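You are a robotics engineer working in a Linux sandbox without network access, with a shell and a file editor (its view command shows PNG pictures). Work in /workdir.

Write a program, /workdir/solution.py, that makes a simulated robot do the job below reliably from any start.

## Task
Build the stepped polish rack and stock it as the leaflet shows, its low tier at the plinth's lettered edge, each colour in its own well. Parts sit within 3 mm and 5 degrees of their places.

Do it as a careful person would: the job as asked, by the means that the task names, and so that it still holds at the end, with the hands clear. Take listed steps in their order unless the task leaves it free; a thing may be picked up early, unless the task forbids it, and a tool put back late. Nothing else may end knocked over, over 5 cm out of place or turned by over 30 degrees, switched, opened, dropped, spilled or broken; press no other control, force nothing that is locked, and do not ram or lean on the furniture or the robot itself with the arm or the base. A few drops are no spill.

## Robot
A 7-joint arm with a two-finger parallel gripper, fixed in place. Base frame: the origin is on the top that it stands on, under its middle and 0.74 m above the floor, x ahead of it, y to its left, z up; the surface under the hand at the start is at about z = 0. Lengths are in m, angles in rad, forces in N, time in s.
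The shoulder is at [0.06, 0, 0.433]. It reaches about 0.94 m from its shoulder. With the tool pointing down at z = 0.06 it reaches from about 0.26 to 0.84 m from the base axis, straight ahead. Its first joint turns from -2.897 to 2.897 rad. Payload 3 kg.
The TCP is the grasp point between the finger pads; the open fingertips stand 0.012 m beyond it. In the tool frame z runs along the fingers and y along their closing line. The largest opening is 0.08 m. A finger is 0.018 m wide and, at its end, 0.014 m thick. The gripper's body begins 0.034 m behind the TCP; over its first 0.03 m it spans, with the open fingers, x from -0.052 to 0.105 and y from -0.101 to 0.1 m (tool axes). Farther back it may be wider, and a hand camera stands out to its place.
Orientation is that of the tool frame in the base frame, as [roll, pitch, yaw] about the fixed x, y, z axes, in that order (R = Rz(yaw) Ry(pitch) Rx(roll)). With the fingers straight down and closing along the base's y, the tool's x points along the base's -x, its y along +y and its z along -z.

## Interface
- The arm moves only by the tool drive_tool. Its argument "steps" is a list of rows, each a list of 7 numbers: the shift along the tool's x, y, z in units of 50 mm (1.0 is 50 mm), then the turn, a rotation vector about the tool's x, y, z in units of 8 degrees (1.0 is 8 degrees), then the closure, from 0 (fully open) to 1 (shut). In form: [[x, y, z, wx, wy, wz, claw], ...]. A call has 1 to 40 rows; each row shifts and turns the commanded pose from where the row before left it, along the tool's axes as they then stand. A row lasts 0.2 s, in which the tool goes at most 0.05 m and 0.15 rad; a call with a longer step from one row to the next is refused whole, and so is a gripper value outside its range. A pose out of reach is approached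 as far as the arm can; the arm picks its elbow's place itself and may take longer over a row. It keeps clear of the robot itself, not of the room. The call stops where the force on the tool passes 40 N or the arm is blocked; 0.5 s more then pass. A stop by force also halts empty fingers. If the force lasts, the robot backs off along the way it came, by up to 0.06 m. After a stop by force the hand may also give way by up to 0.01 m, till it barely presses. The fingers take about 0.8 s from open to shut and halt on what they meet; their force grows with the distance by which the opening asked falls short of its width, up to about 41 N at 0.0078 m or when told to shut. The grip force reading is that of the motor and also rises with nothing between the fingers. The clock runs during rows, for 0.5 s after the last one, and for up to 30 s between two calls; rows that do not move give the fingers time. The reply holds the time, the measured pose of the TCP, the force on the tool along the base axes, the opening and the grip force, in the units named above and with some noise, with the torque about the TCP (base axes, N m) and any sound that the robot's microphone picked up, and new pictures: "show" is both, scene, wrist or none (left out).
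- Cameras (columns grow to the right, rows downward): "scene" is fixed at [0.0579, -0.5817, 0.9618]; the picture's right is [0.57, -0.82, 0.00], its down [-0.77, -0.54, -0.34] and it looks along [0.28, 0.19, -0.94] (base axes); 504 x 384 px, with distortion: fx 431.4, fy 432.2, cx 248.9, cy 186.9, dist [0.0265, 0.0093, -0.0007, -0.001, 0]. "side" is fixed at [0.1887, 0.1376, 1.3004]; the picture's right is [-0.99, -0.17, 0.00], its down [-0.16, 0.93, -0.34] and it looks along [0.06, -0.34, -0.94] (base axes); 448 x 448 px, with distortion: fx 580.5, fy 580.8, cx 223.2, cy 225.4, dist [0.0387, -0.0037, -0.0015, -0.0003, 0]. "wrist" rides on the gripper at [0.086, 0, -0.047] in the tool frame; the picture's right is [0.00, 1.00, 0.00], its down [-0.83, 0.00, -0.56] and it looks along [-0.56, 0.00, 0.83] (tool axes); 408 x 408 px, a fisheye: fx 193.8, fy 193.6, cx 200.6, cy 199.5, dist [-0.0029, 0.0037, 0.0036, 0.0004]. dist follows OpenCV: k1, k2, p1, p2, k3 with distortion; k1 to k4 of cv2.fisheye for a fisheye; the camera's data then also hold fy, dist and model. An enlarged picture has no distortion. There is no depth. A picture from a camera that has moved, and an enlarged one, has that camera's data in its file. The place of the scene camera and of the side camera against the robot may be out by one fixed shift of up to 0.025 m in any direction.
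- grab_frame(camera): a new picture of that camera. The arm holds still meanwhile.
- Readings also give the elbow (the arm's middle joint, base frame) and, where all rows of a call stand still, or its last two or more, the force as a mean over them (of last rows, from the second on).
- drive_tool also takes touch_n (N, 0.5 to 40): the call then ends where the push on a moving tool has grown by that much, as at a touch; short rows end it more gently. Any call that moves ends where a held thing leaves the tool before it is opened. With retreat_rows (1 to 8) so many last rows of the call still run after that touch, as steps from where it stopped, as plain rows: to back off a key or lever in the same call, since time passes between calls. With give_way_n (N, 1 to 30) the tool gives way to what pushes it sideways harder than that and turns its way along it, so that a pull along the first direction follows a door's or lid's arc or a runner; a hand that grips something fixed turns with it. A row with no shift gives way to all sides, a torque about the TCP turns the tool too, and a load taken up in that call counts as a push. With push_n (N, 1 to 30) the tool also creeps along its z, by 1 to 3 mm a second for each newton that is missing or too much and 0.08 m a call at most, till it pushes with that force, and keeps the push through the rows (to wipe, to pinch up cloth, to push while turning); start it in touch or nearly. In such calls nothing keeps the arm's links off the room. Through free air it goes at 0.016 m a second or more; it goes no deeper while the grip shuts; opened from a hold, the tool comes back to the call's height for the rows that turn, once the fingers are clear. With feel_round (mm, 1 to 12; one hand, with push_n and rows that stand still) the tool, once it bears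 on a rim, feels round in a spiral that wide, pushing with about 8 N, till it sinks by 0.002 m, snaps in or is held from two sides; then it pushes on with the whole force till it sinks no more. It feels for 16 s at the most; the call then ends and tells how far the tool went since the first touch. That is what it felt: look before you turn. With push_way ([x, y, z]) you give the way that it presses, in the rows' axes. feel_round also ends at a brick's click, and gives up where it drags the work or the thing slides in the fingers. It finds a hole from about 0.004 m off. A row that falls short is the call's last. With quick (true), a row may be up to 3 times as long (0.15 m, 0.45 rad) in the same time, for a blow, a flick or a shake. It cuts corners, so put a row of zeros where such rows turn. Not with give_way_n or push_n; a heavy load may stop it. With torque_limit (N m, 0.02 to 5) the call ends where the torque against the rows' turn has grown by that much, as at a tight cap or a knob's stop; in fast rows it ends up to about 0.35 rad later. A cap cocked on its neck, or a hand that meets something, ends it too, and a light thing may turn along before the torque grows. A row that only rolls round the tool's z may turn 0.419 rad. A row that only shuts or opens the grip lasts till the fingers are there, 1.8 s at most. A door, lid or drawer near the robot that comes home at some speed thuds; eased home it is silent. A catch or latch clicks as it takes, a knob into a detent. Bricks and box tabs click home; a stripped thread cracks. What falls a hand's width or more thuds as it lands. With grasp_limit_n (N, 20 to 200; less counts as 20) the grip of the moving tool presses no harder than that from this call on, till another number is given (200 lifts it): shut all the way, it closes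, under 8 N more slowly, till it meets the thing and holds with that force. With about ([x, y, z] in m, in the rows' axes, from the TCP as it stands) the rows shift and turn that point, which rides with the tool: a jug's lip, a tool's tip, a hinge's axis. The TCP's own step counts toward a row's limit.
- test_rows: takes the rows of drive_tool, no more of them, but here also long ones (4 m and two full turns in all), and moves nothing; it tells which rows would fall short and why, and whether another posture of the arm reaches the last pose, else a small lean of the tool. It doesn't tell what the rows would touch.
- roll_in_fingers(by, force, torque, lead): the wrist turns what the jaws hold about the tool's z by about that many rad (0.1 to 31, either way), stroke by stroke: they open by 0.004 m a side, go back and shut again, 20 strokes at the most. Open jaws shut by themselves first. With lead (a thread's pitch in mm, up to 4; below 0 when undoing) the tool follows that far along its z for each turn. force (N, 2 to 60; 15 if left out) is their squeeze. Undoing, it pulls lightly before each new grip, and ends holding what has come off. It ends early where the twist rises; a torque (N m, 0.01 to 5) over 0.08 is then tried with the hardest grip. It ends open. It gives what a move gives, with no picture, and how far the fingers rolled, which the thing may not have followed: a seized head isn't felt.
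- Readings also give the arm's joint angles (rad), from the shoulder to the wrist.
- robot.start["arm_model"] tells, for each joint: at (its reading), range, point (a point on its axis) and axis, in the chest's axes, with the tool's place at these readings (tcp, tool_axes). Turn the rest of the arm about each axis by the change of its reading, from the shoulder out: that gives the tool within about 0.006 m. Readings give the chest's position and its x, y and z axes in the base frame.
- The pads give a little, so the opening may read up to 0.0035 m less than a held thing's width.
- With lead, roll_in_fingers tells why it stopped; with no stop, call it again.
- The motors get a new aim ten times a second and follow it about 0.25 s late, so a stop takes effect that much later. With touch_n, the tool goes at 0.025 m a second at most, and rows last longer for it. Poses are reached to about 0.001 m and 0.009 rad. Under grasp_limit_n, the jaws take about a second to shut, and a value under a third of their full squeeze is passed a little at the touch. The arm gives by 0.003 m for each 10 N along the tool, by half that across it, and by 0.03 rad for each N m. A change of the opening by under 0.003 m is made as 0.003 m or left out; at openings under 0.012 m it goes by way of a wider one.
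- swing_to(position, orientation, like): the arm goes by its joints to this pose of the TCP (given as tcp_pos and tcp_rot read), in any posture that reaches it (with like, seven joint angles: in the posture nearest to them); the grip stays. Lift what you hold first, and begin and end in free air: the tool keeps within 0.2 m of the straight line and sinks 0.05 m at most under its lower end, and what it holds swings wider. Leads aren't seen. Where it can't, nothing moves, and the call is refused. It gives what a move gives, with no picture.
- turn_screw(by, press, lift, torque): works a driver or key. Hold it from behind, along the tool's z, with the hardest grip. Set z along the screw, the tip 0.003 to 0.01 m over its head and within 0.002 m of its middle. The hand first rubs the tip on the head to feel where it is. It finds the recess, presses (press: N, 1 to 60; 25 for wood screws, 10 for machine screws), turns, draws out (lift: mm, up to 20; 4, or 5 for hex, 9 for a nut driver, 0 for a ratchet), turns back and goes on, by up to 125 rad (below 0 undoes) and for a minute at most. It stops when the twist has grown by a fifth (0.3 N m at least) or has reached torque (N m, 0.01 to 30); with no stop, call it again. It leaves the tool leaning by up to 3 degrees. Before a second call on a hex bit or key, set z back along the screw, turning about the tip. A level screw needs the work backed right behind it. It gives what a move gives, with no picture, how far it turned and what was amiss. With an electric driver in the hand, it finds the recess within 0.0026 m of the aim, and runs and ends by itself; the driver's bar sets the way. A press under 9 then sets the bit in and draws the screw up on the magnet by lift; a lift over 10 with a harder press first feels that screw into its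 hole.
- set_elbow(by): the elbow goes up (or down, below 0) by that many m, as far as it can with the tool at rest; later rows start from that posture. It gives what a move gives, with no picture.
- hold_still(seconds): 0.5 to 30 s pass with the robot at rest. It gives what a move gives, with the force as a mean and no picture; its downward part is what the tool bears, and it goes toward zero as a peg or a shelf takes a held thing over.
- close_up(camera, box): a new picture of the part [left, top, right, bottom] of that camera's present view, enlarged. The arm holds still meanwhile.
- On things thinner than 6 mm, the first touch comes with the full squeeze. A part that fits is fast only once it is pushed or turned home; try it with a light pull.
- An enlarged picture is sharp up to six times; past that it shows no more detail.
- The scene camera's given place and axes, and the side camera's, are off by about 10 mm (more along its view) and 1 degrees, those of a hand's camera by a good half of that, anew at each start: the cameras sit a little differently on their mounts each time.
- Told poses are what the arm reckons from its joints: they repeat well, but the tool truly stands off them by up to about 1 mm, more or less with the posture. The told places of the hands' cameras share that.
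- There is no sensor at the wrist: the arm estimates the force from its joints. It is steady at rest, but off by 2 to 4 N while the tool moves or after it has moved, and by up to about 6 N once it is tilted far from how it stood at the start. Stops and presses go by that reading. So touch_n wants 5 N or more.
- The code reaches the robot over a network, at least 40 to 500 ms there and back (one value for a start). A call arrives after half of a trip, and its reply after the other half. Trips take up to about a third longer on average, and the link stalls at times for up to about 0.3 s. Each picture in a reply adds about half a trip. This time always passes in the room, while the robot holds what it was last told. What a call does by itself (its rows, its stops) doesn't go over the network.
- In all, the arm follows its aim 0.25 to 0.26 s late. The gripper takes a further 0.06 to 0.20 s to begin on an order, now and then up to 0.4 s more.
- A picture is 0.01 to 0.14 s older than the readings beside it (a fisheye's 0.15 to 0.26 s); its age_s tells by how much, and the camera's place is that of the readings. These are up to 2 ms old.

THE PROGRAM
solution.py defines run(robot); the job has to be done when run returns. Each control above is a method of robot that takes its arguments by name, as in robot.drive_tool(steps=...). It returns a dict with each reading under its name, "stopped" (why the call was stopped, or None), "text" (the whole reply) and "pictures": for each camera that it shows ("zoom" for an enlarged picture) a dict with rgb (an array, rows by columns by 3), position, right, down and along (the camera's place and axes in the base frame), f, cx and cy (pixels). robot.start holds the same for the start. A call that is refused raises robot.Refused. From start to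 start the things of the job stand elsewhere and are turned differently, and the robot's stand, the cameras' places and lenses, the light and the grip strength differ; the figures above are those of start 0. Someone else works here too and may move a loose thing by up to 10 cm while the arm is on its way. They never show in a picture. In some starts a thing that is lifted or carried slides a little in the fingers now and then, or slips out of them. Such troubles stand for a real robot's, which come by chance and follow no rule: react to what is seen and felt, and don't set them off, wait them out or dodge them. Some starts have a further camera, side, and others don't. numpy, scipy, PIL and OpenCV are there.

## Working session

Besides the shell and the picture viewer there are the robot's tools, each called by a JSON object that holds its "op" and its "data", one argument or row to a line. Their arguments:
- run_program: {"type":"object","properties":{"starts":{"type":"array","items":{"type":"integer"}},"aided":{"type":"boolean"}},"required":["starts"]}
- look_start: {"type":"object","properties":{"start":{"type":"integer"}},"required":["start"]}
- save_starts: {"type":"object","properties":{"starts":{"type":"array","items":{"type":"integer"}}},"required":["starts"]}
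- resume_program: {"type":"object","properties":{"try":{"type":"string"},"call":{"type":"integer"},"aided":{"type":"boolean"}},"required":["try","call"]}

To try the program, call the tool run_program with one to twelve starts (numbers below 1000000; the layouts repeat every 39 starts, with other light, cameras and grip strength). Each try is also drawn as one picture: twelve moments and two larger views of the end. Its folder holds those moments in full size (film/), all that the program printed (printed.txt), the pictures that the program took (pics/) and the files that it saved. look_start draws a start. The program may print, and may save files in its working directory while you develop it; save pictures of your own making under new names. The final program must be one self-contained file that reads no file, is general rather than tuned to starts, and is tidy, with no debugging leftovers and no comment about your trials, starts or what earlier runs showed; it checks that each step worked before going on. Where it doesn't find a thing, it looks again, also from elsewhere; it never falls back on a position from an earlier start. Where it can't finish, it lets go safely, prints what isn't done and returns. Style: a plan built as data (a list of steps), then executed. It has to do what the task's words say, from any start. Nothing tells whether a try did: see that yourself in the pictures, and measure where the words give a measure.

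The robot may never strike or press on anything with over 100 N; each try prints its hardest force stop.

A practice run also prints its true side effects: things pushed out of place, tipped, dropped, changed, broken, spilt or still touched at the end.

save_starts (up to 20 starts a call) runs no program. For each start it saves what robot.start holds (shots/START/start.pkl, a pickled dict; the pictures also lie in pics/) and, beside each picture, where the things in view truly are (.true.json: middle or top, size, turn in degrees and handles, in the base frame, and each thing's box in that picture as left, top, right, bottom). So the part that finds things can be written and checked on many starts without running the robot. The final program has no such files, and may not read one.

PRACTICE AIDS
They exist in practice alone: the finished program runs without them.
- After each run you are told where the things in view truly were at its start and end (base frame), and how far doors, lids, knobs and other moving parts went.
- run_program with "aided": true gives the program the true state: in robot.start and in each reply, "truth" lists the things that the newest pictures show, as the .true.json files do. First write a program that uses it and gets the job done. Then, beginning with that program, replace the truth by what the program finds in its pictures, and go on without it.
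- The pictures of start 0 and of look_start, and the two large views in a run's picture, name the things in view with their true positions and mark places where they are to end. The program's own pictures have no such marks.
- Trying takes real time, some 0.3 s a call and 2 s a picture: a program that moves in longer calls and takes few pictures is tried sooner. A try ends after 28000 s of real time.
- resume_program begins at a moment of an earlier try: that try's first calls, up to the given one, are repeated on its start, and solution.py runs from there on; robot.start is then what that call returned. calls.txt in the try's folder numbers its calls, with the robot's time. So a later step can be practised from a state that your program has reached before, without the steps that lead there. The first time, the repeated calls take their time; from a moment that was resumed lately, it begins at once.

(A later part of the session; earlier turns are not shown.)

```bash
cd /workdir && cat src/a_geometry.py src/b_shapes.py
```

```text
import itertools
import math
from dataclasses import dataclass, field, replace

import cv2
import numpy as np
from scipy import ndimage
from scipy.spatial.transform import Rotation

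MM = 0.001
DEG = math.pi / 180
EX, EY, EZ = np.eye(3)


# ---------------------------------------------------------------- rigid poses

def shift(x=0.0, y=0.0, z=0.0):
    pose = np.eye(4)
    pose[:3, 3] = x, y, z
    return pose


def turn(rotvec):
    pose = np.eye(4)
    pose[:3, :3] = cv2.Rodrigues(np.asarray(rotvec, float))[0]
    return pose


def level(x, y, z, yaw):
    return shift(x, y, z) @ turn(EZ * yaw)


def inverse(pose):
    out = np.eye(4)
    out[:3, :3] = pose[:3, :3].T
    out[:3, 3] = -pose[:3, :3].T @ pose[:3, 3]
    return out


def carry(pose, points):
    return np.asarray(points, float) @ pose[:3, :3].T + pose[:3, 3]


def nudge(six):
    """The small motion made of a shift and a rotation vector."""
    return shift(*six[:3]) @ turn(six[3:])


def offset(pose, other):
    """Shift and rotation vector that lead from pose to other, in the axes of pose."""
    step = inverse(pose) @ other
    return np.r_[step[:3, 3], Rotation.from_matrix(step[:3, :3]).as_rotvec()]


def gap(pose, other):
    six = offset(pose, other)
    return np.linalg.norm(six[:3]), np.linalg.norm(six[3:])


def yaw_of(pose):
    return math.atan2(pose[1, 0], pose[0, 0])


def unit(vectors):
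    return vectors / (np.linalg.norm(vectors, axis=-1, keepdims=True) + 1e-12)


def dot(a, b):
    return np.sum(a * b, axis=-1)


def heading(angle):
    return np.array([math.cos(angle), math.sin(angle), 0.0])


def wrap(angle):
    return (angle + math.pi) % (2 * math.pi) - math.pi


def box(x, y, z):
    """A box given by its three ranges, as its low and its high corner."""
    return np.sort(np.array([x, y, z], float).T, axis=0)


# ---------------------------------------------------------------- the parts

class Shape:
    """A thing in its own axes: boxes that enclose it, boxes that block the view, the edges it is known by, the ways
    it usually rests, those it may lie flat after a fall, those it may lean on other things, and its holder."""

    def __init__(self, name, solids, screens=None):
        self.name = name
        self.solids = solids
        self.screens = solids if screens is None else screens
        self.samples = np.zeros((0, 17))
        self.patches = []
        self.rests, self.falls, self.leans, self.holder = [np.eye(4)], [], [], None
        self.corners = np.array([corner for solid in solids for corner in itertools.product(*solid.T)])
        self.middle = (self.corners.min(0) + self.corners.max(0)) / 2

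    def underside(self, pose):
        return carry(pose, self.corners)[:, 2].min()

    def lowered(self, pose, floor=0.0):
        """The pose moved up or down till the shape just touches a floor."""
        return shift(z=floor - self.underside(pose)) @ pose

    def include(self, other, place):
        """Takes in the edges of another shape that stands at a place."""
        self.samples = np.vstack([self.samples, other.samples + np.r_[place, np.zeros(14)]])

    def patch(self, points, tone, weight):
        """Points that show this tone, or with a weight below zero, that lie beside the thing and don't."""
        self.patches += [(np.array(point, float), tone, weight / len(points)) for point in points]

    def _add(self, points, tangents, outward=0.0, bright=0.0, radius=0.0, weight=1.0, flank=0.0, tinted=0.0, arc=0.0):
        rows = np.zeros((len(points), 17))
        rows[:, 0:3], rows[:, 3:6], rows[:, 6:9], rows[:, 9:12] = points, tangents, outward, bright
        rows[:, 12:16], rows[:, 16] = (radius, weight, flank, tinted), arc
        self.samples = np.vstack([self.samples, rows])

    def line(self, start, end, spacing=2.5 * MM, **kind):
        start, end = np.array(start, float), np.array(end, float)
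        count = max(2, round(np.linalg.norm(end - start) / spacing))
        shares = (np.arange(count)[:, None] + 0.5) / count
        self._add(start + shares * (end - start), unit(end - start), **kind)

    def rectangle(self, x, y, z, brighter=0.0, spacing=2.5 * MM, weight=1.0):
        """A level rectangle that is brighter inside (1), outside (-1) or either (0)."""
        for side, sign in ((0, 1), (1, -1)):
            self.line((x[0], y[side], z), (x[1], y[side], z), spacing, bright=EY * sign * brighter, weight=weight)
            self.line((x[side], y[0], z), (x[side], y[1], z), spacing, bright=EX * sign * brighter, weight=weight)

    def ring(self, centre, radius, count, brighter=0.0, outer=False, **kind):
        """A level circle; of an outer one, only the half towards the eye shows."""
        spokes = circle(1, 0, count)
        self._add(np.array(centre) + radius * spokes, np.cross(EZ, spokes), outer * spokes, -brighter * spokes, **kind)

    def knob(self, centre, direction, radius, count, limit, **kind):
        """The outline of something round that points in a direction; it counts unless the sight runs more than limit that way."""
        self._add([centre] * count, 0.0, direction, radius=radius, flank=limit, arc=np.linspace(-0.7, 0.7, count), **kind)

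    def tube(self, start, end, radius, spacing=2.5 * MM, **kind):
        """The two outlines of a cylinder."""
        for flank in (1.0, -1.0):
            self.line(start, end, spacing, radius=radius, flank=flank, **kind)

    def bevel(self, start, end, face, other, radius, **kind):
        """An eased edge between two faces with these normals."""
        corner = np.array(face, float) + other
        self.line(start - radius * corner, end - radius * corner, outward=unit(corner), radius=radius, **kind)

    def edges(self, eye):
        """Points, tangents, brighter sides, weights and tint flags of the edges as seen from eye."""
        rows = self.samples
        centres, tangents, outward = rows[:, 0:3], rows[:, 3:6], rows[:, 6:9]
        radius, weight, flank, arc = rows[:, 12:13], rows[:, 13], rows[:, 14:15], rows[:, 16:17]
        sight, knob = unit(centres - eye), ~tangents.any(1, keepdims=True)
        crown = unit(np.cross(sight, outward))
        tangents = np.where(knob, crown * np.cos(arc) + np.cross(sight, crown) * np.sin(arc), tangents)
        sideways = unit(np.cross(tangents, sight))
        facing = dot(sideways, outward)[:, None]
        crease = (flank == 0) & (radius > 0) & (np.abs(facing) < math.sqrt(0.5))
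        normal = np.where(crease, outward, sideways * np.where(knob | (flank == 0), np.sign(facing), flank))
        away = dot(sight, outward)[:, None]
        weight = weight * np.where(crease, 0.15, np.where(knob, (away > -0.2) & (away < flank), (radius > 0) | (away <= 0)))[:, 0]
        return centres + radius * normal, tangents, rows[:, 9:12], weight, rows[:, 15] > 0


# The kit's measures. Each part has its origin in the middle of its foot, x along the rack and y towards its back.
PLINTH_X, PLINTH_Y, PLINTH_TOP = 106 * MM, 86 * MM, 19 * MM
SIDE_X, SLOT_X, SLOT_Y, SLOT_DEPTH = 85 * MM, 5.5 * MM, 75.5 * MM, 12 * MM
SIDE_HALF, STEP_RUN, STEP_TOPS = 5 * MM, 50 * MM, (34 * MM, 69 * MM, 104 * MM)
PIN_RADIUS, PIN_HEIGHT = 3 * MM, 12 * MM
TIER_X, TIER_Y, TIER_TOP = 100 * MM, 23.5 * MM, 15 * MM
LEG_X, LEG_Y, LEG_DEPTH = 70 * MM, -16 * MM, 11.5 * MM
WELL_X, WELL_Y, WELL_RADIUS, WELL_DEPTH = 47 * MM, 4 * MM, 14.6 * MM, 11 * MM
BAR_HEIGHT, BAR_RADIUS, BEND = 34.5 * MM, 2.4 * MM, 5 * MM
BOTTLE_RADIUS, CAP_RADIUS, CAP_FOOT, CAP_TOP = 14 * MM, 7.5 * MM, 42 * MM, 68 * MM
TRAY_FLOOR = 8 * MM
LEAFLET_HALF, LEAFLET_LENGTH, LEAFLET_SLOPE = 0.21, 0.31, 60 * DEG
ROD_LEANS = [turn(EY * slope * DEG) @ turn(EX * roll * DEG) for slope in range(0, 55, 9) for roll in range(0, 360, 30)]


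def slab(x, y, z):
    return box((-x, x), (-y, y), z)


def circle(radius, z, count):
    return np.array([radius * heading(2 * math.pi * k / count) + z * EZ for k in range(count)])


def plinth_shape():
    shape = Shape("plinth", [slab(PLINTH_X, PLINTH_Y, (0, PLINTH_TOP))])
    shape.rectangle((-PLINTH_X, PLINTH_X), (-PLINTH_Y, PLINTH_Y), PLINTH_TOP, weight=0.5)
    for x in (-SIDE_X, SIDE_X):
        shape.rectangle((x - SLOT_X, x + SLOT_X), (-SLOT_Y, SLOT_Y), PLINTH_TOP, brighter=-1)
    return shape


def pin_foot(step):
    return np.array([0, (step - 1) * STEP_RUN, STEP_TOPS[step]])


def side_shape():
    back, eased = 1.5 * STEP_RUN, 0.7 * MM
    boards = [box((-SIDE_HALF, SIDE_HALF), ((k - 1.5) * STEP_RUN, back), (0, top)) for k, top in enumerate(STEP_TOPS)]
    pins = [slab(PIN_RADIUS, PIN_RADIUS, (0, PIN_HEIGHT)) + pin_foot(k) for k in range(3)]
    shape = Shape("side", boards + pins, boards)
    corners = [(-back, 0.012, -EY)]
    for k, top in enumerate(STEP_TOPS):
        corners += [((k - 1.5) * STEP_RUN, top, EZ), ((k - 0.5) * STEP_RUN, top, -EY if k < 2 else EY)]
        shape.tube(pin_foot(k) + EZ * MM, pin_foot(k) + EZ * 10 * MM, PIN_RADIUS, spacing=1.5 * MM, tinted=1)
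        nose = np.array([0, (k - 1.5) * STEP_RUN, top])
        shape.bevel(nose - 4 * MM * EX, nose + 4 * MM * EX, EZ, -EY, eased, spacing=1.5 * MM)
    corners.append((back, 0.004, EY))
    for (y0, z0, face), (y1, z1, _) in zip(corners, corners[1:]):
        for sign in (1, -1):
            start, end = np.array([[sign * SIDE_HALF, y0, z0], [sign * SIDE_HALF, y1, z1]])
            trim = 2 * MM * unit(end - start)
            shape.bevel(start + trim, end - trim, sign * EX, face, eased)
    for sign in (1, -1):
        start, end = np.array([[sign * SIDE_HALF, y, 0] for y in (0.002 - back, back - 0.002)])
        shape.bevel(start, end, sign * EX, -EZ, eased, spacing=4 * MM, weight=0.6)
    crest = np.array([0, back, STEP_TOPS[2]])
    shape.bevel(crest - 4 * MM * EX, crest + 4 * MM * EX, EZ, EY, eased, spacing=1.5 * MM)
    shape.patch([pin_foot(k) + y * EY for k in range(3) for y in (-0.017, 0.017)], "wood", 0.4)
    shape.patch([(0, y, 0.01) for y in (-0.068, -0.05, 0.05, 0.068)], "wood", 0.3)
    shape.patch([(x, y, 0.01) for x in (-0.014, 0.014) for y in (-0.085, -0.06, 0.085)], "wood", -0.4)
    shape.falls = [shape.lowered(turn(EY * angle * DEG)) for angle in (90, -90)]
    shape.leans = [turn(EX * slope * DEG) @ turn(EY * sign * roll * DEG) for slope in range(-36, 37, 12)
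                   for sign in (1, -1) for roll in (0, 18, 36, 52, 66, 78, 90, 102, 114) if roll or sign > 0]
    shape.holder = Shape("jaws", [slab(0.01, 0.05, (0, 0.015))])
    return shape


def tier_shape():
    shape = Shape("tier", [slab(TIER_X, TIER_Y, (0, TIER_TOP))])
    shape.rectangle((-TIER_X, TIER_X), (-TIER_Y, TIER_Y), TIER_TOP, brighter=1)
    for sign in (1, -1):
        shape.ring((sign * SIDE_X, 0, TIER_TOP), 3.5 * MM, 16, brighter=-1)
        shape.ring((sign * LEG_X, LEG_Y, TIER_TOP), 2.9 * MM, 16, brighter=-1)
    for x in (-WELL_X, 0, WELL_X):
        shape.ring((x, WELL_Y, TIER_TOP), WELL_RADIUS, 32, brighter=-1)
    shape.rectangle((-TIER_X, TIER_X), (-TIER_Y, TIER_Y), 0, spacing=4 * MM, weight=0.3)
    for x in (-SIDE_X, SIDE_X):
        shape.ring((x, 0, 0), 3.5 * MM, 16, brighter=-1, weight=0.3)
    shape.falls = [shape.lowered(turn(EX * angle * DEG)) for angle in (180, 90, -90)]
    shape.leans = ROD_LEANS
    return shape


def rail_shape():
    bar = slab(LEG_X + BAR_RADIUS, BAR_RADIUS, (BAR_HEIGHT - BAR_RADIUS, BAR_HEIGHT + BAR_RADIUS))
    legs = [slab(BAR_RADIUS, BAR_RADIUS, (0, BAR_HEIGHT)) + x * EX for x in (-LEG_X, LEG_X)]
    shape = Shape("rail", [bar] + legs, [])
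    shape.tube((7 * MM - LEG_X, 0, BAR_HEIGHT), (LEG_X - 7 * MM, 0, BAR_HEIGHT), BAR_RADIUS, tinted=1)
    for x in (-LEG_X, LEG_X):
        shape.tube((x, 0, 12 * MM), (x, 0, 28 * MM), BAR_RADIUS, spacing=1.5 * MM, tinted=1)
        shape.tube((x, 0, 2 * MM), (x, 0, 12 * MM), BAR_RADIUS, spacing=1.5 * MM, tinted=1, weight=0.7)
        shape.knob((x, 0, MM), -EZ, BAR_RADIUS, 8, 1.1, tinted=1)
        for angle in np.arange(5, 90, 20) * DEG:
            spoke = np.array([np.sign(x) * math.cos(angle), 0, math.sin(angle)])
            shape.knob((x - np.sign(x) * BEND, 0, BAR_HEIGHT - BEND) + BEND * spoke, spoke, BAR_RADIUS, 5, 0.2, tinted=1, weight=1.5)
    along = np.linspace(4 * MM - LEG_X, LEG_X - 4 * MM, 12)
    shape.patch([(x, 0, BAR_HEIGHT) for x in along], "brass", 1.0)
    shape.patch([(x, y, BAR_HEIGHT) for x in along[1::2] for y in (-0.009, 0.009)], "brass", -1.0)
    for reach, weight in ((-2 * MM, 0.2), (7 * MM, -0.2)):
        shape.patch([(sign * (LEG_X + reach), 0, BAR_HEIGHT) for sign in (1, -1)], "brass", weight)
    shape.falls = [shape.lowered(turn(EX * 90 * DEG))]
    shape.leans = ROD_LEANS
    shape.holder = Shape("bushings", [slab(0.008, 0.008, (0, 0.011)) + x * EX for x in (-LEG_X, LEG_X)])
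    return shape


def bottle_shape():
    def boxes(share):
        return [slab(share * BOTTLE_RADIUS, share * BOTTLE_RADIUS, (0, CAP_FOOT)),
                slab(share * CAP_RADIUS, share * CAP_RADIUS, (CAP_FOOT, CAP_TOP))]

    shape = Shape("bottle", boxes(0.95), boxes(0.72))
    shape.tube((0, 0, 4 * MM), (0, 0, 34 * MM), BOTTLE_RADIUS, spacing=1.5 * MM)
    shape.tube((0, 0, CAP_FOOT + 2 * MM), (0, 0, CAP_TOP - 2 * MM), CAP_RADIUS, spacing=1.5 * MM)
    shape.ring((0, 0, CAP_TOP), 5.8 * MM, 24)
    shape.ring((0, 0, 1.5 * MM), BOTTLE_RADIUS, 40, outer=True)
    shape.patch(np.vstack([circle(0.010, 0.01, 6), circle(0.010, 0.03, 6)]), "polish", 1.0)
    shape.patch(np.vstack([circle(0.022, 0.01, 8), circle(0.022, 0.03, 8)]), "polish", -1.0)
    shape.patch(np.vstack([circle(0.005, 0.05, 4), circle(0.005, 0.058, 4)]), "white", 0.25)
    shape.corners = np.vstack([circle(BOTTLE_RADIUS, 0, 24), circle(BOTTLE_RADIUS, CAP_FOOT, 24), circle(CAP_RADIUS, CAP_TOP, 24)])
    shape.rests.append(shape.lowered(turn(EX * 90 * DEG)))
    shape.leans = [turn(EX * roll * DEG) for roll in range(0, 181, 18)]
    return shape


def leaflet_shape():
    half, length = LEAFLET_HALF, LEAFLET_LENGTH
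    shape = Shape("leaflet", [box((-half, half), (0, length), (-0.01, 0))])
    shape.line((-half, 0, 0), (half, 0, 0), 4 * MM, bright=EY)
    for sign in (1, -1):
        shape.line((sign * half, 0, 0), (sign * half, 0.6 * length, 0), 6 * MM, bright=-sign * EX)
    across = np.linspace(0.008 - half, half - 0.008, 8)
    shape.patch([(x, y, 0) for x in across for y in (0.008, 0.12)], "white", 0.4)
    shape.patch([(x, -0.016, 0) for x in across] + [(x, 0.01, 0) for x in across[[0, -1]] * 1.12], "white", -0.4)
    shape.corners = shape.corners * (1, 1, 0)
    shape.rests = [turn(EX * LEAFLET_SLOPE)]
    return shape


PLINTH, SIDE, TIER, RAIL, BOTTLE = plinth_shape(), side_shape(), tier_shape(), rail_shape(), bottle_shape()
LEAFLET = leaflet_shape()
```

```bash
cd /workdir && cat solution.py | tail -30; cat dev/wrap.py dev/res.py dev/lg.sh dev/build.py dev/devsol.py
```

```text
import sys; sys.path.insert(0,'/workdir/dev')
import wrap
def run(robot):
    S=wrap.load()
    def go(r):
        job=wrap.restore(S,r,'/workdir/runs/011_start0/state_0234.pkl')
        for step in [s for s in S.PLAN if s.name not in job.bench.built][:99]: job.perform(step)
    wrap.make(S,go)[0](robot)
"""dev only: logging around the built program"""
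import sys,time,traceback,pickle,os; sys.path.insert(0,'/workdir/dev')
import builtins,numpy as np,cv2,re
def pack(b): return (b.shape.name,b.colour,b.pose.copy())
def make(S,after=None):
    log=open('log.txt','w')
    def say(*a): print(*a,file=log,flush=True)
    np.set_printoptions(precision=2,suppress=True,linewidth=220)
    def both(*a): say('PRINT',*a); print(*a)
    S.print=both; S.say=say
    class R:
        def __init__(s,r): s._r=r; s.start=r.start; s.Refused=r.Refused; s.n=0; s.truth=None; s.clock=0; s.last=r.start
        def __getattr__(s,name):
            def call(**kw):
                s.n+=1
                try: r=getattr(s._r,name)(**kw)
                except s.Refused as e: s.n-=1; say('   #%d %s REFUSED %s from %s to %s'%(s.n,name,str(e)[:200],list(s.last['joint angles']),np.round(kw.get('like',[]),3).tolist())); raise
                if 'truth' in r: s.truth=r['truth']
                s.clock=r.get('clock',s.clock)
                if 'tcp_pos' in r: s.last=r
                if name=='swing_to' and np.abs(np.array(r['joint angles'])-kw['like']).max()>.06: say('   #%d swing ended off by'%s.n,np.array(r['joint angles'])-kw['like'])
                for p in r.get('pictures',{}).values(): p['n']=s.n
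                snd=re.findall(r'(?im)^.*(?:sound|heard|click|thud).*$',r.get('text',''))
                if r.get('stopped') or snd: say('   #%d %s t=%.0f F=%s w=%s %s %s'%(s.n,name,s.clock,r.get('force'),r.get('gripper_width'),(r.get('stopped') or '')[:110],snd))
                return r
            return call
    init=S.View.__init__
    def vinit(self,picture,*a,**k): init(self,picture,*a,**k); self.n=picture.get('n',0)
    S.View.__init__=vinit
    fit=S.fit; FITS=[]
    def lfit(freedoms,views,scene=(),reaches=(4,2.5,1.5,1,0.7),mount=None):
        who=sys._getframe(1).f_code.co_name
        before=[pack(b) for f in freedoms for b in f.bodies]
        fit(freedoms,views,scene,reaches,mount)
        if who in('settle','add_landmarks') or (who=='fitted' and reaches[-1]>1): return
        say('   fit %s #%d:'%(who,views[-1].n),' | '.join('%s %s %s'%(f.bodies[0].shape.name,np.round(f.moved*1000,1),' '.join('%.2f'%b.support for b in f.bodies)) for f in freedoms[:1 if mount else 9]),('mount %s'%(S.offset(np.eye(4),mount.pose)*1000)) if mount else '')
        FITS.append(dict(who=who,views=[(v.n,v.pose,v.tool,v.screens,v.mount.pose) for v in views],before=before,after=[pack(b) for f in freedoms for b in f.bodies],scene=[pack(b) for b in scene]))
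    S.fit=lfit
    def around(cls,name,f,post=None):
        if not hasattr(cls,name): return
        g=getattr(cls,name)
        def h(self,*a,**k):
            f and f(self,*a,**k); r=g(self,*a,**k); post and post(self,r,*a,**k); return r
        setattr(cls,name,h)
    def ontake(job,kind,tr):
        g=tr.grasp.pose; say('  take #%d t=%.0f'%(job.arm.robot.n,job.arm.robot.clock),tr.part.shape.name,tr.part.colour,tr.part.place*1000,'w %.0f'%(tr.grasp.width*1000),'tool z',g[:3,2],'at',g[:3,3]*1000,'cost %.1f %.1f'%(tr.take.cost,tr.put.cost),tr.take.joints)
    def onattempt(job,step):
        b=job.bench; say('STEP',step.name,'#%d t=%.0f'%(job.arm.robot.n,job.arm.robot.clock))
        pickle.dump(dict(loose=[pack(x)+(x.astray,) for x in b.loose],built={k:pack(x) for k,x in b.built.items()},white=b.white,ground=b.ground,mount=job.arm.mount.pose,vacated=[pack(x) for x in b.vacated],fixtures=[pack(x) for x in b.fixtures],goal=job.arm.goal,claw=job.arm.claw,last_seen={(k[0].name,k[1]):v for k,v in b.last_seen.items()}),open('state_%04d.pkl'%job.arm.robot.n,'wb'))
    def aftergrip(job,r,*a,**k):
        first=getattr(job,'_g0',None)
        say('   grip slid',S.offset(first,job.grasp.pose)*1000,'w %.1f'%(job.arm.opening*1000),'sup %.2f'%job.bench.held.support)
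    def ontook(job,r,kind,tr): job._g0=tr.grasp.pose.copy(); say('   took w %.1f F %s'%(job.arm.opening*1000,job.arm.robot.last.get('gripper_force')))
    around(S.Job,'take',ontake,ontook); around(S.Job,'attempt',onattempt); around(S.Job,'measure_grip',None,aftergrip)
    around(S.Job,'lower',None,lambda job,r,*a,**k:say('   lowered: short %.1f'%(r*1000),job.arm.robot.last.get('force')))
    def run(robot):
        t=time.time(); r=R(robot)
        try: (after or S.run)(r)
        except BaseException: say(traceback.format_exc()); print('EXC',traceback.format_exc()[-200:])
        pickle.dump(FITS,open('fits.pkl','wb'))
        say('real %.0f s, clock %.0f, calls %d'%(time.time()-t,r.clock,r.n))
    return run,say
def load():
    import build,types
    S=types.ModuleType('_sol'); sys.modules['_sol']=S
    src=build.source(); open('program.py','w').write(src); exec(compile(src,'program.py','exec'),S.__dict__); return S
def restore(S,robot,path):
    """a Job in the state saved at the beginning of an attempt"""
    d=pickle.load(open(path,'rb')); SH={s.name:s for s in (S.PLINTH,S.SIDE,S.TIER,S.RAIL,S.BOTTLE,S.LEAFLET,S.SIDE.holder,S.RAIL.holder)}; SH['holder']=S.SIDE.holder
    B=lambda t:S.Body(SH[t[0]],t[2],t[1],astray=len(t)>3 and t[3])
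    job=S.Job(robot); b=job.bench
    b.loose=[B(t) for t in d['loose']]; b.built={k:B(t) for k,t in d['built'].items()}; b.vacated=[B(t) for t in d['vacated']]; b.fixtures=[B(t) for t in d['fixtures']]
    b.white,b.ground=d['white'],d['ground']; b.last_seen={(SH[k[0]],k[1]):v for k,v in d['last_seen'].items()}
    job.arm.mount.pose,job.arm.goal,job.arm.claw=d['mount'],d['goal'],d['claw']
    return job
"""writes a solution.py that goes on from a saved state: res.py RUN N [number of steps]"""
import sys
run,n=sys.argv[1],int(sys.argv[2]); k=int(sys.argv[3]) if len(sys.argv)>3 else 99
open('/workdir/solution.py','w').write(f'''import sys; sys.path.insert(0,'/workdir/dev')
import wrap
def run(robot):
    S=wrap.load()
    def go(r):
        job=wrap.restore(S,r,'/workdir/runs/{run}/state_{n:04d}.pkl')
        for step in [s for s in S.PLAN if s.name not in job.bench.built][:{k}]: job.perform(step)
    wrap.make(S,go)[0](robot)
''')
#!/bin/bash
grep -v -E "fit (fitted|measure_rack|insert)|the force on the tool changed" /workdir/runs/$1/log.txt | cut -c1-${2:-200}
import glob,sys,types
def source(upto='z'):
    return ''.join(open(f).read() for f in sorted(glob.glob('/workdir/src/*.py')) if f.split('/')[-1][0]<=upto)
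def load(upto='z'):
    import os,linecache
    src=source(upto); name='/tmp/_sol_%d.py'%os.getpid(); open(name,'w').write(src)
    S=types.ModuleType('_sol'); sys.modules['_sol']=S; exec(compile(src,name,'exec'),S.__dict__); return S
if __name__=='__main__':
    open('/workdir/solution.py','w').write(source())
import sys; sys.path.insert(0,'/workdir/dev')
import wrap
def run(robot):
    S=wrap.load(); wrap.make(S)[0](robot)
```

```bash
cd /workdir && cat src/c_vision.py src/d_finding.py
```

```text
# ---------------------------------------------------------------- pictures

MOUNT = shift(0.0858, 0, -0.0474) @ np.array(
    [[0, -0.8271, -0.5620, 0], [1, 0, 0, 0], [0, -0.5620, 0.8271, 0], [0, 0, 0, 1]])


def hand_outline(opening):
    """Boxes in the tool's axes that hide things from the hand camera."""
    boxes = [box((-0.04, 0.0185), (-0.11, 0.11), (-0.1, -0.034))]
    for sign in (1, -1):
        inner = opening / 2 - 0.002
        boxes.append(box((-0.011, 0.011), (sign * inner, sign * (inner + 0.018)), (-0.012, 0.014)))
        boxes.append(box((-0.012, 0.012), (sign * (inner + 0.002), sign * (inner + 0.024)), (-0.022, -0.006)))
        boxes.append(box((-0.013, 0.013), (sign * (inner + 0.002), sign * (inner + 0.03)), (-0.05, -0.016)))
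    return boxes


def hidden(points, eye, boxes, slack=0.0):
    """Which points lie behind any of the boxes, as seen from eye."""
    if not len(boxes) or not len(points):
        return np.zeros(len(points), bool)
    boxes = np.array(boxes)
    way = points - eye
    way = np.where(np.abs(way) < 1e-9, 1e-9, way)[:, None]
    low, high = (boxes[:, 0] + slack - eye) / way, (boxes[:, 1] - slack - eye) / way
    enter, leave = np.minimum(low, high).max(2), np.maximum(low, high).min(2)
    return ((enter < leave) & (enter < 1) & (leave > 0)).any(1)


class View:
    """One picture of the hand camera; mount is the shared correction of that camera's told pose."""

    def __init__(self, picture, opening, mount):
        axes = np.array([picture["right"], picture["down"], picture["along"]], float).T
        left, _, right = np.linalg.svd(axes)
        self.told = shift(*picture["position"])
        self.told[:3, :3] = left @ right
        self.tool = self.told @ inverse(MOUNT)
        self.mount = mount
        self.sag = np.eye(4)
        self.rgb = np.asarray(picture["rgb"])
        self.image = self.rgb.astype(np.float32)
        self.size = np.array(self.rgb.shape[1::-1])
        self.focal = np.array([picture["f"], picture.get("fy", picture["f"])], float)
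        self.centre = np.array([picture["cx"], picture["cy"]], float) - 0.5
        self.bend = np.array(picture["dist"], float) if picture.get("model") == "fisheye" else None
        self.screens = [(self.tool, hand_outline(opening), 0.0)]

    @property
    def pose(self):
        return self.told @ self.sag @ self.mount.pose

    def _spread(self, angle):
        return 1 + np.polyval(np.r_[self.bend[::-1], 0], angle ** 2)

    def pixels(self, points):
        local = carry(inverse(self.pose), points)
        if self.bend is None:
            flat = local[..., :2] / np.maximum(local[..., 2:], 1e-6)
        else:
            across = np.linalg.norm(local[..., :2], axis=-1, keepdims=True) + 1e-12
            angle = np.arctan2(across, local[..., 2:])
            flat = local[..., :2] / across * angle * self._spread(np.minimum(angle, 1.3))
        return flat * self.focal + self.centre

    def rays(self, pixels):
        """Unit directions in the camera's axes."""
        flat = (np.asarray(pixels, float) - self.centre) / self.focal
        if self.bend is None:
            return unit(np.concatenate([flat, np.ones_like(flat[..., :1])], -1))
        spread = np.linalg.norm(flat, axis=-1, keepdims=True) + 1e-12
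        angle = spread
        for _ in range(5):
            angle = spread / self._spread(angle)
        return np.concatenate([flat / spread * np.sin(angle), np.cos(angle)], -1)

    def framed(self, pixels, border=3):
        inside = ((pixels > border) & (pixels < self.size - 1 - border)).all(-1)
        if self.bend is not None:
            inside &= np.linalg.norm(pixels - self.centre, axis=-1) < 0.515 * self.size[0] - border
        return inside

    def sees(self, points, bodies=()):
        """Which points are in the picture and hidden neither by the hand nor by the bodies."""
        seen = self.framed(self.pixels(points))
        eye = self.pose[:3, 3]
        for pose, boxes, slack in self.screens + [(b.pose, b.shape.screens, 0.5 * MM) for b in bodies]:
            back = inverse(pose)
            seen[seen] = ~hidden(carry(back, points[seen]), carry(back, eye), boxes, slack)
        return seen

    def colours(self, pixels):
        flat = pixels.reshape(-1, 2).astype(np.float32)
        padded = np.resize(flat, (-(-len(flat) // 512), 512, 2))
        found = cv2.remap(self.image, padded, None, cv2.INTER_LINEAR, borderMode=cv2.BORDER_REPLICATE)
        return found.reshape(-1, 3)[:len(flat)].reshape(*pixels.shape[:-1], 3)


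# ---------------------------------------------------------------- fitting edges

@dataclass(eq=False)
class Body:
    shape: Shape
    pose: np.ndarray
    colour: str = ""
    support: float = 0.0
    evidence: float = 0.0
    views: tuple = ()
    astray: bool = False

    @property
    def place(self):
        return carry(self.pose, self.shape.middle)

    @property
    def holders(self):
        """The holder on its tray that a loose part of this kind stands in, if it is upright."""
        return [Body(self.shape.holder, self.pose)] if self.shape.holder and self.pose[2, 2] > 0.99 and not self.astray else []


@dataclass(eq=False)
class Freedom:
    """Bodies that move as one about a frame, and how far (six deviations in its axes) they may."""
    bodies: list
    frame: np.ndarray
    spread: np.ndarray
    moved: np.ndarray = field(default_factory=lambda: np.zeros(6))


def trace(view, body, scene, reach):
    """Looks for the body's edges within reach (m) of where they should be in the view."""
    eye = view.pose[:3, 3]
    points, tangents, bright, weight, tinted = body.shape.edges(carry(inverse(body.pose), eye))
    points, tangents, bright = carry(body.pose, points), tangents @ body.pose[:3, :3].T, bright @ body.pose[:3, :3].T
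    sight = unit(points - eye)
    keep = view.sees(points, scene) & (np.abs(dot(sight, tangents)) < 0.985) & (weight > 0)
    if keep.sum() < 3:
        return None
    points, tangents, bright, weight, tinted, sight = (a[keep] for a in (points, tangents, bright, weight, tinted, sight))
    at = view.pixels(points)
    along = unit(view.pixels(points + 0.1 * MM * tangents) - at)
    across = along[:, ::-1] * (1, -1)
    scale = np.abs(dot(view.pixels(points + 0.1 * MM * unit(np.cross(sight, tangents))) - at, across)) / (0.1 * MM)
    polarity = np.sign(dot(view.pixels(points + 0.1 * MM * bright) - at, across))
    window = np.clip(reach * scale, 1.5, 30)
    steps = np.arange(-math.ceil(window.max()) - 4, math.ceil(window.max()) + 4.1, 0.5)
    spots = at[:, None] + steps[:, None] * across[:, None]
    stride = np.clip(0.5 * MM * scale, 0.6, 2.5)[:, None, None] * along[:, None]
    profile = sum(view.colours(spots + k * stride) for k in (-1, 0, 1)) / 3
    slope = 2 * ndimage.gaussian_filter1d(profile, 1.8, axis=1, order=1, mode="nearest")
    middle = np.abs(steps) <= 3
    slope /= profile[:, middle].mean((1, 2))[:, None, None] + 15
    tint = np.linalg.norm(slope - slope.mean(2, keepdims=True), axis=2)
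    light = slope.mean(2) * polarity[:, None]
    strength = np.where(polarity[:, None] != 0, light, np.hypot(slope.mean(2), 1.5 * tint))
    strength = np.where(tinted[:, None], np.hypot(0.25 * slope.mean(2), 2 * tint), strength)
    peaks = (strength >= np.roll(strength, 1, 1)) & (strength > np.roll(strength, -1, 1))
    peaks &= (np.abs(steps) <= window[:, None]) & view.framed(spots, 1)
    merit = peaks * np.maximum(strength, 0) ** 0.7 * np.exp(-0.7 * (steps / window[:, None]) ** 2)
    rows, best = np.arange(len(points)), np.clip(merit.argmax(1), 1, len(steps) - 2)
    before, top, after = (strength[rows, best + k] for k in (-1, 0, 1))
    found = steps[best] + 0.25 * (before - after) / np.minimum(before - 2 * top + after, -1e-9)
    clear = np.clip((top - 0.012) / 0.05, 0, 1) * (merit.max(1) > 0)
    found = np.where(clear > 0, found, 0.0)
    planes = unit(np.cross(view.rays(at + found[:, None] * across) @ view.pose[:3, :3].T, tangents))
    return dict(points=points, planes=planes, miss=dot(planes, points - eye), scale=scale,
                weight=weight, clear=clear, at=at, found=at + found[:, None] * across, keep=keep)


def _lever(edges, frame):
    """How the misses change as the points make a small motion in the axes of frame."""
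    moment = np.cross(edges["points"] - frame[:3, 3], edges["planes"])
    return np.c_[edges["planes"] @ frame[:3, :3], moment @ frame[:3, :3]]


def fit(freedoms, views, scene=(), reaches=(4, 2.5, 1.5, 1, 0.7), mount=None):
    """Moves the bodies till their edges lie on those in the views; with mount, calibrates the camera too."""
    moving = [b for f in freedoms for b in f.bodies]
    scene = moving + [b for b in scene if b not in moving]
    stations = []
    if mount is not None:
        for view in views:
            if not any(gap(view.told, group[0].told)[0] < MM for group in stations):
                stations.append([v for v in views if gap(view.told, v.told)[0] < MM])
    size = 6 * (len(freedoms) + (len(stations) + 1 if mount is not None else 0))
    for reach in np.array(reaches) * MM:
        traced = [(i, b, v, trace(v, b, scene, reach)) for i, f in enumerate(freedoms) for b in f.bodies for v in views]
        traced = [t for t in traced if t[3] is not None]
        if not traced:
            break
        levers = []
        for i, _, view, edges in traced:
            lever = np.zeros((len(edges["miss"]), size))
            lever[:, 6 * i:6 * i + 6] = _lever(edges, freedoms[i].frame)
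            if mount is not None:
                k = len(freedoms) + next(k for k, group in enumerate(stations) if view in group)
                lever[:, 6 * k:6 * k + 6] = lever[:, -6:] = -_lever(edges, view.pose)
            levers.append(lever)
        lever = np.vstack(levers)
        miss, scale, weight, clear = (np.concatenate([t[3][key] for t in traced]) for key in ("miss", "scale", "weight", "clear"))
        noise = np.hypot(0.3 / scale, 0.06 * MM)
        spread, moved = [f.spread for f in freedoms], [f.moved for f in freedoms]
        if mount is not None:
            spread += [STATION_SPREAD] * len(stations) + [MOUNT_SPREAD]
            moved += [offset(np.eye(4), group[0].sag) for group in stations] + [offset(np.eye(4), mount.pose)]
        stiffness, moved = np.concatenate(spread) ** -2.0, np.concatenate(moved)
        step = np.zeros(size)
        for tolerance in (0.7, 0.45, 0.3, 0.2, 0.2):
            width = np.maximum(tolerance * reach, 1.5 * noise)
            trust = 0.15 * weight * clear / noise ** 2 / (1 + ((miss + lever @ step) / width) ** 2) ** 2
            weighted = lever.T * trust
            step = -np.linalg.solve(weighted @ lever + np.diag(stiffness), weighted @ miss + stiffness * moved)
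        steps = step.reshape(-1, 6)
        for freedom, six in zip(freedoms, steps):
            motion = freedom.frame @ nudge(six) @ np.linalg.inv(freedom.frame)
            freedom.frame, freedom.moved = motion @ freedom.frame, freedom.moved + six
            for body in freedom.bodies:
                body.pose = motion @ body.pose
        if mount is not None:
            mount.pose = mount.pose @ nudge(steps[-1])
            for group, six in zip(stations, steps[len(freedoms):]):
                for view in group:
                    view.sag = view.sag @ nudge(six)
    for body in moving:
        judge(body, views, scene)


def judge(body, views, scene):
    """Notes on the body how many edge samples should show, and the share of them that do."""
    hits = total = 0.0
    for view in views:
        edges = trace(view, body, scene, 1.5 * MM)
        if edges is not None:
            close = np.abs(edges["miss"]) < np.maximum(0.5 * MM, 0.7 / edges["scale"])
            hits += np.sum(edges["weight"] * close * (edges["clear"] > 0.15))
            total += np.sum(edges["weight"])
    body.support, body.evidence = hits / (total + 3), total


def spread(shifts, turns):
    """Six deviations from shifts in mm and turns in degrees."""
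    return np.r_[np.broadcast_to(shifts, 3) * MM, np.broadcast_to(turns, 3) * DEG]


STATION_SPREAD = spread(0.4, 0.06)
MOUNT_SPREAD = spread((5, 5, 9), 0.6)


def wide(views):
    """The whole pictures among the views."""
    return [view for view in views if view.bend is not None]


# ---------------------------------------------------------------- finding things

# Tones by hue and its leeway (degrees), range of saturation, and range of log brightness against a tier's white.
TONES = {"red": (31, 11, (0.5, 9), (-9, 9)), "orange": (55, 8, (0.58, 9), (-9, 9)), "yellow": (83, 9, (0.46, 9), (-9, 9)),
         "green": (157, 22, (0.25, 9), (-9, 9)), "teal": (-154, 18, (0.28, 9), (-9, 9)), "blue": (-108, 15, (0.47, 9), (-9, 9)),
         "purple": (-59, 18, (0.28, 9), (-9, 9)), "pink": (3, 18, (0.17, 0.5), (-0.85, 9)), "black": (0, 999, (-9, 0.25), (-9, -1.2)),
         "wood": (68, 14, (0.22, 9), (-9, 9)), "brass": (75, 14, (0.2, 9), (-0.9, 9)), "white": (0, 999, (-9, 0.17), (-0.6, 9))}
CELL = 2.5 * MM
THIRDS = np.full((1, 3), 1 / 3)


def tone_of(rgb, name):
    """How well colours, with white at one, match a tone: from 0 to 1."""
    def within(value, limits, softness):
        return np.clip(0.5 + np.minimum(value - limits[0], limits[1] - value) / softness, 0, 1)

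    hue, leeway, saturation, brightness = TONES[name]
    red, green, blue = np.moveaxis(np.log(rgb + 0.03), -1, 0)
    a, b = (red - green) / math.sqrt(2), (red + green - 2 * blue) / math.sqrt(6)
    return (within(wrap(np.arctan2(b, a) - hue * DEG) / DEG, (-leeway, leeway), 8) * within(np.hypot(a, b), saturation, 0.14)
            * within((red + green + blue) / 3, brightness, 0.35))


class Chart:
    """Views laid over one another on level planes, in a square of cells round a centre, with a margin to it.
    The edges of known bodies are left out."""

    def __init__(self, views, centre, reach, white, margin=0.14, known=()):
        self.views, self.white = views, np.float32(white)
        self.count, self.margin = int(2 * reach / CELL), int(margin / CELL)
        self.corner = np.asarray(centre[:2]) - reach
        self.layers, self.tones = {}, {}
        self.masks = []
        for view in views:
            pixels = np.stack(np.meshgrid(*(np.arange(1.5, side, 4) for side in view.size)), -1)
            clear = view.sees(carry(view.pose, view.rays(pixels.reshape(-1, 2)))).reshape(pixels.shape[:2])
            mask = cv2.resize(ndimage.binary_erosion(clear, border_value=1).astype(np.float32), tuple(view.size))
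            for body in known:
                points = carry(body.pose, body.shape.edges(carry(inverse(body.pose), view.pose[:3, 3]))[0])
                for pixel in view.pixels(points[view.sees(points, known)]).round().astype(int).tolist():
                    cv2.circle(mask, pixel, 2, 0, -1)
            self.masks.append(mask)

    def layer(self, z):
        """The views' colours and shares at this height, and the mean maps of their edges."""
        if z not in self.layers:
            steps = np.arange(-self.margin, self.count + self.margin) * CELL
            points = np.stack(np.meshgrid(self.corner[0] + steps, self.corner[1] + steps, [z], indexing="ij"), -1)[:, :, 0]
            colours, shares, edges = [], [], 0
            for view, mask in zip(self.views, self.masks):
                pixels = view.pixels(points).astype(np.float32)
                sight = view.pose[:3, 3] - points
                sharpness = np.clip(view.focal[0] * CELL * sight[..., 2] / dot(sight, sight), 0, 1.5).astype(np.float32)
                shares.append(cv2.remap(mask, pixels, None, cv2.INTER_LINEAR) * sharpness ** 2)
                smooth = cv2.GaussianBlur(view.rgb, (0, 0), max(0.3, 0.3 * view.focal[0] * CELL / max(sight[0, 0, 2], 0.05)))
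                colours.append(cv2.remap(smooth, pixels, None, cv2.INTER_LINEAR))
                gx, gy = np.gradient(cv2.GaussianBlur(np.log(colours[-1] / self.white + 0.1), (0, 0), 0.6), axis=(0, 1))
                lx, ly, xx, yy, xy = (cv2.transform(part, THIRDS) for part in (gx, gy, gx * gx, gy * gy, gx * gy))
                size, energy = np.sqrt(lx * lx + ly * ly + 0.1 ** 2), xx + yy + 0.05 ** 2
                edges = edges + shares[-1] * np.array([lx / size, ly / size, (xx - yy) / energy, 2 * xy / energy])
            total = sum(shares) + 0.1
            self.layers[z] = colours, [(share / total).astype(np.float16) for share in shares], edges / total
        return self.layers[z]

    def tone(self, z, name):
        if (z, name) not in self.tones:
            colours, shares, _ = self.layer(z)
            self.tones[z, name] = sum(s * tone_of(c / self.white, name) for c, s in zip(colours, shares)).astype(np.float32)
        return self.tones[z, name]

    def sweep(self, shape, rest, colour, count):
        """The count likeliest poses of a shape that rests in this way, with their scores."""
        def height(point):
            return round((point[2] + TRAY_FLOOR / 2) / 0.004) * 0.004

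        above = carry(inverse(rest), EZ * 10)
        points, tangents, bright, weight, _ = shape.edges(above)
        steepest = 0.1 if np.abs(rest[2, :3]).max() > 0.999 else 0.85
        keep = np.flatnonzero((np.abs(tangents @ rest[2, :3]) < steepest) & (weight > 0) & ~hidden(points, above, shape.screens, 0.5 * MM))
        keep = keep[::max(1, len(keep) // 50)]
        worth = (0.3 if shape is BOTTLE else 0.6 if shape.patches else 1.0) * weight[keep] / weight[keep].sum()
        points, spin_flat = carry(rest, points[keep]), rest[0, :3] + 1j * rest[1, :3]
        terms = []
        for point, along, lit, w in zip(points, tangents[keep] @ spin_flat, bright[keep] @ spin_flat, worth):
            maps, across = self.layer(height(point))[2], 1j * along / abs(along)
            pair, phase, power = (maps[:2], across * np.sign((lit / across).real), 1) if lit else (maps[2:], across ** 2, 2)
            terms += [(point, pair[0], w * phase, power), (point, pair[1], -1j * w * phase, power)]
        for point, tone, w in shape.patches:
            point = carry(rest, point)
            terms.append((point, self.tone(height(np.maximum(point, 0)), colour if tone == "polish" else tone), w, 0))
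        points, charts, phases, powers = zip(*terms)
        spots, phases, powers = np.array(points) @ (1, 1j, 0) / CELL, np.array(phases), np.array(powers)
        radius = np.linalg.norm(carry(rest, shape.corners)[:, :2], axis=1).max()
        yaws = [0.0] if radius < 0.02 else np.linspace(0, 2 * math.pi, int(2 * math.pi * radius / 0.006), endpoint=False)
        best, best_yaw = np.zeros((2, self.count, self.count), np.float32)
        for yaw in yaws:
            spun = np.round(spots * np.exp(1j * yaw)) + self.margin * (1 + 1j)
            cells = np.clip([spun.real, spun.imag], 0, 2 * self.margin).astype(int).T.tolist()
            score = np.zeros_like(best)
            for (i, j), chart, w in zip(cells, charts, (phases * np.exp(1j * yaw * powers)).real.tolist()):
                cv2.scaleAdd(chart[i:i + self.count, j:j + self.count], w, score, score)
            best_yaw[score > best] = yaw
            best = np.maximum(best, score)
        peaks = np.argwhere((best == cv2.dilate(best, np.ones((13, 13)))) & (best > 0.1))
        peaks = sorted(map(tuple, peaks), key=lambda peak: -best[peak])[:count]
        return [(level(*(self.corner + np.array(peak) * CELL), 0, best_yaw[peak]) @ rest, float(best[peak])) for peak in peaks]


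def upright(body, shifts, turns):
    """Lets a body move about the upright axes through its middle."""
    return Freedom([body], shift(*body.place), spread(shifts, turns))


def overlap(body, others):
    """Whether so much of a body lies within others that it cannot be a thing of its own."""
    points = carry(body.pose, body.shape.samples[::3, :3])
    balls = np.c_[points, np.full(len(points), 3 * MM)][:, None]
    return np.mean(Solids([(b.pose, b.shape.solids) for b in others]).gap_to_balls(balls) < 0) > 0.5


def colour_share(bottle, views, scene, white):
    """How much of what shows of a bottle's belly has its colour."""
    points = carry(bottle.pose, np.vstack([circle(0.0105, z, 12) for z in (0.012, 0.026)]))
    screens = [b for b in scene if b is not bottle] + [Body(Shape("cap", BOTTLE.screens[1:]), bottle.pose)]
    shown = np.vstack([view.colours(view.pixels(points))[view.sees(points, screens)] for view in views])
    return tone_of(shown / white, bottle.colour).sum() / (len(shown) + 1)
```

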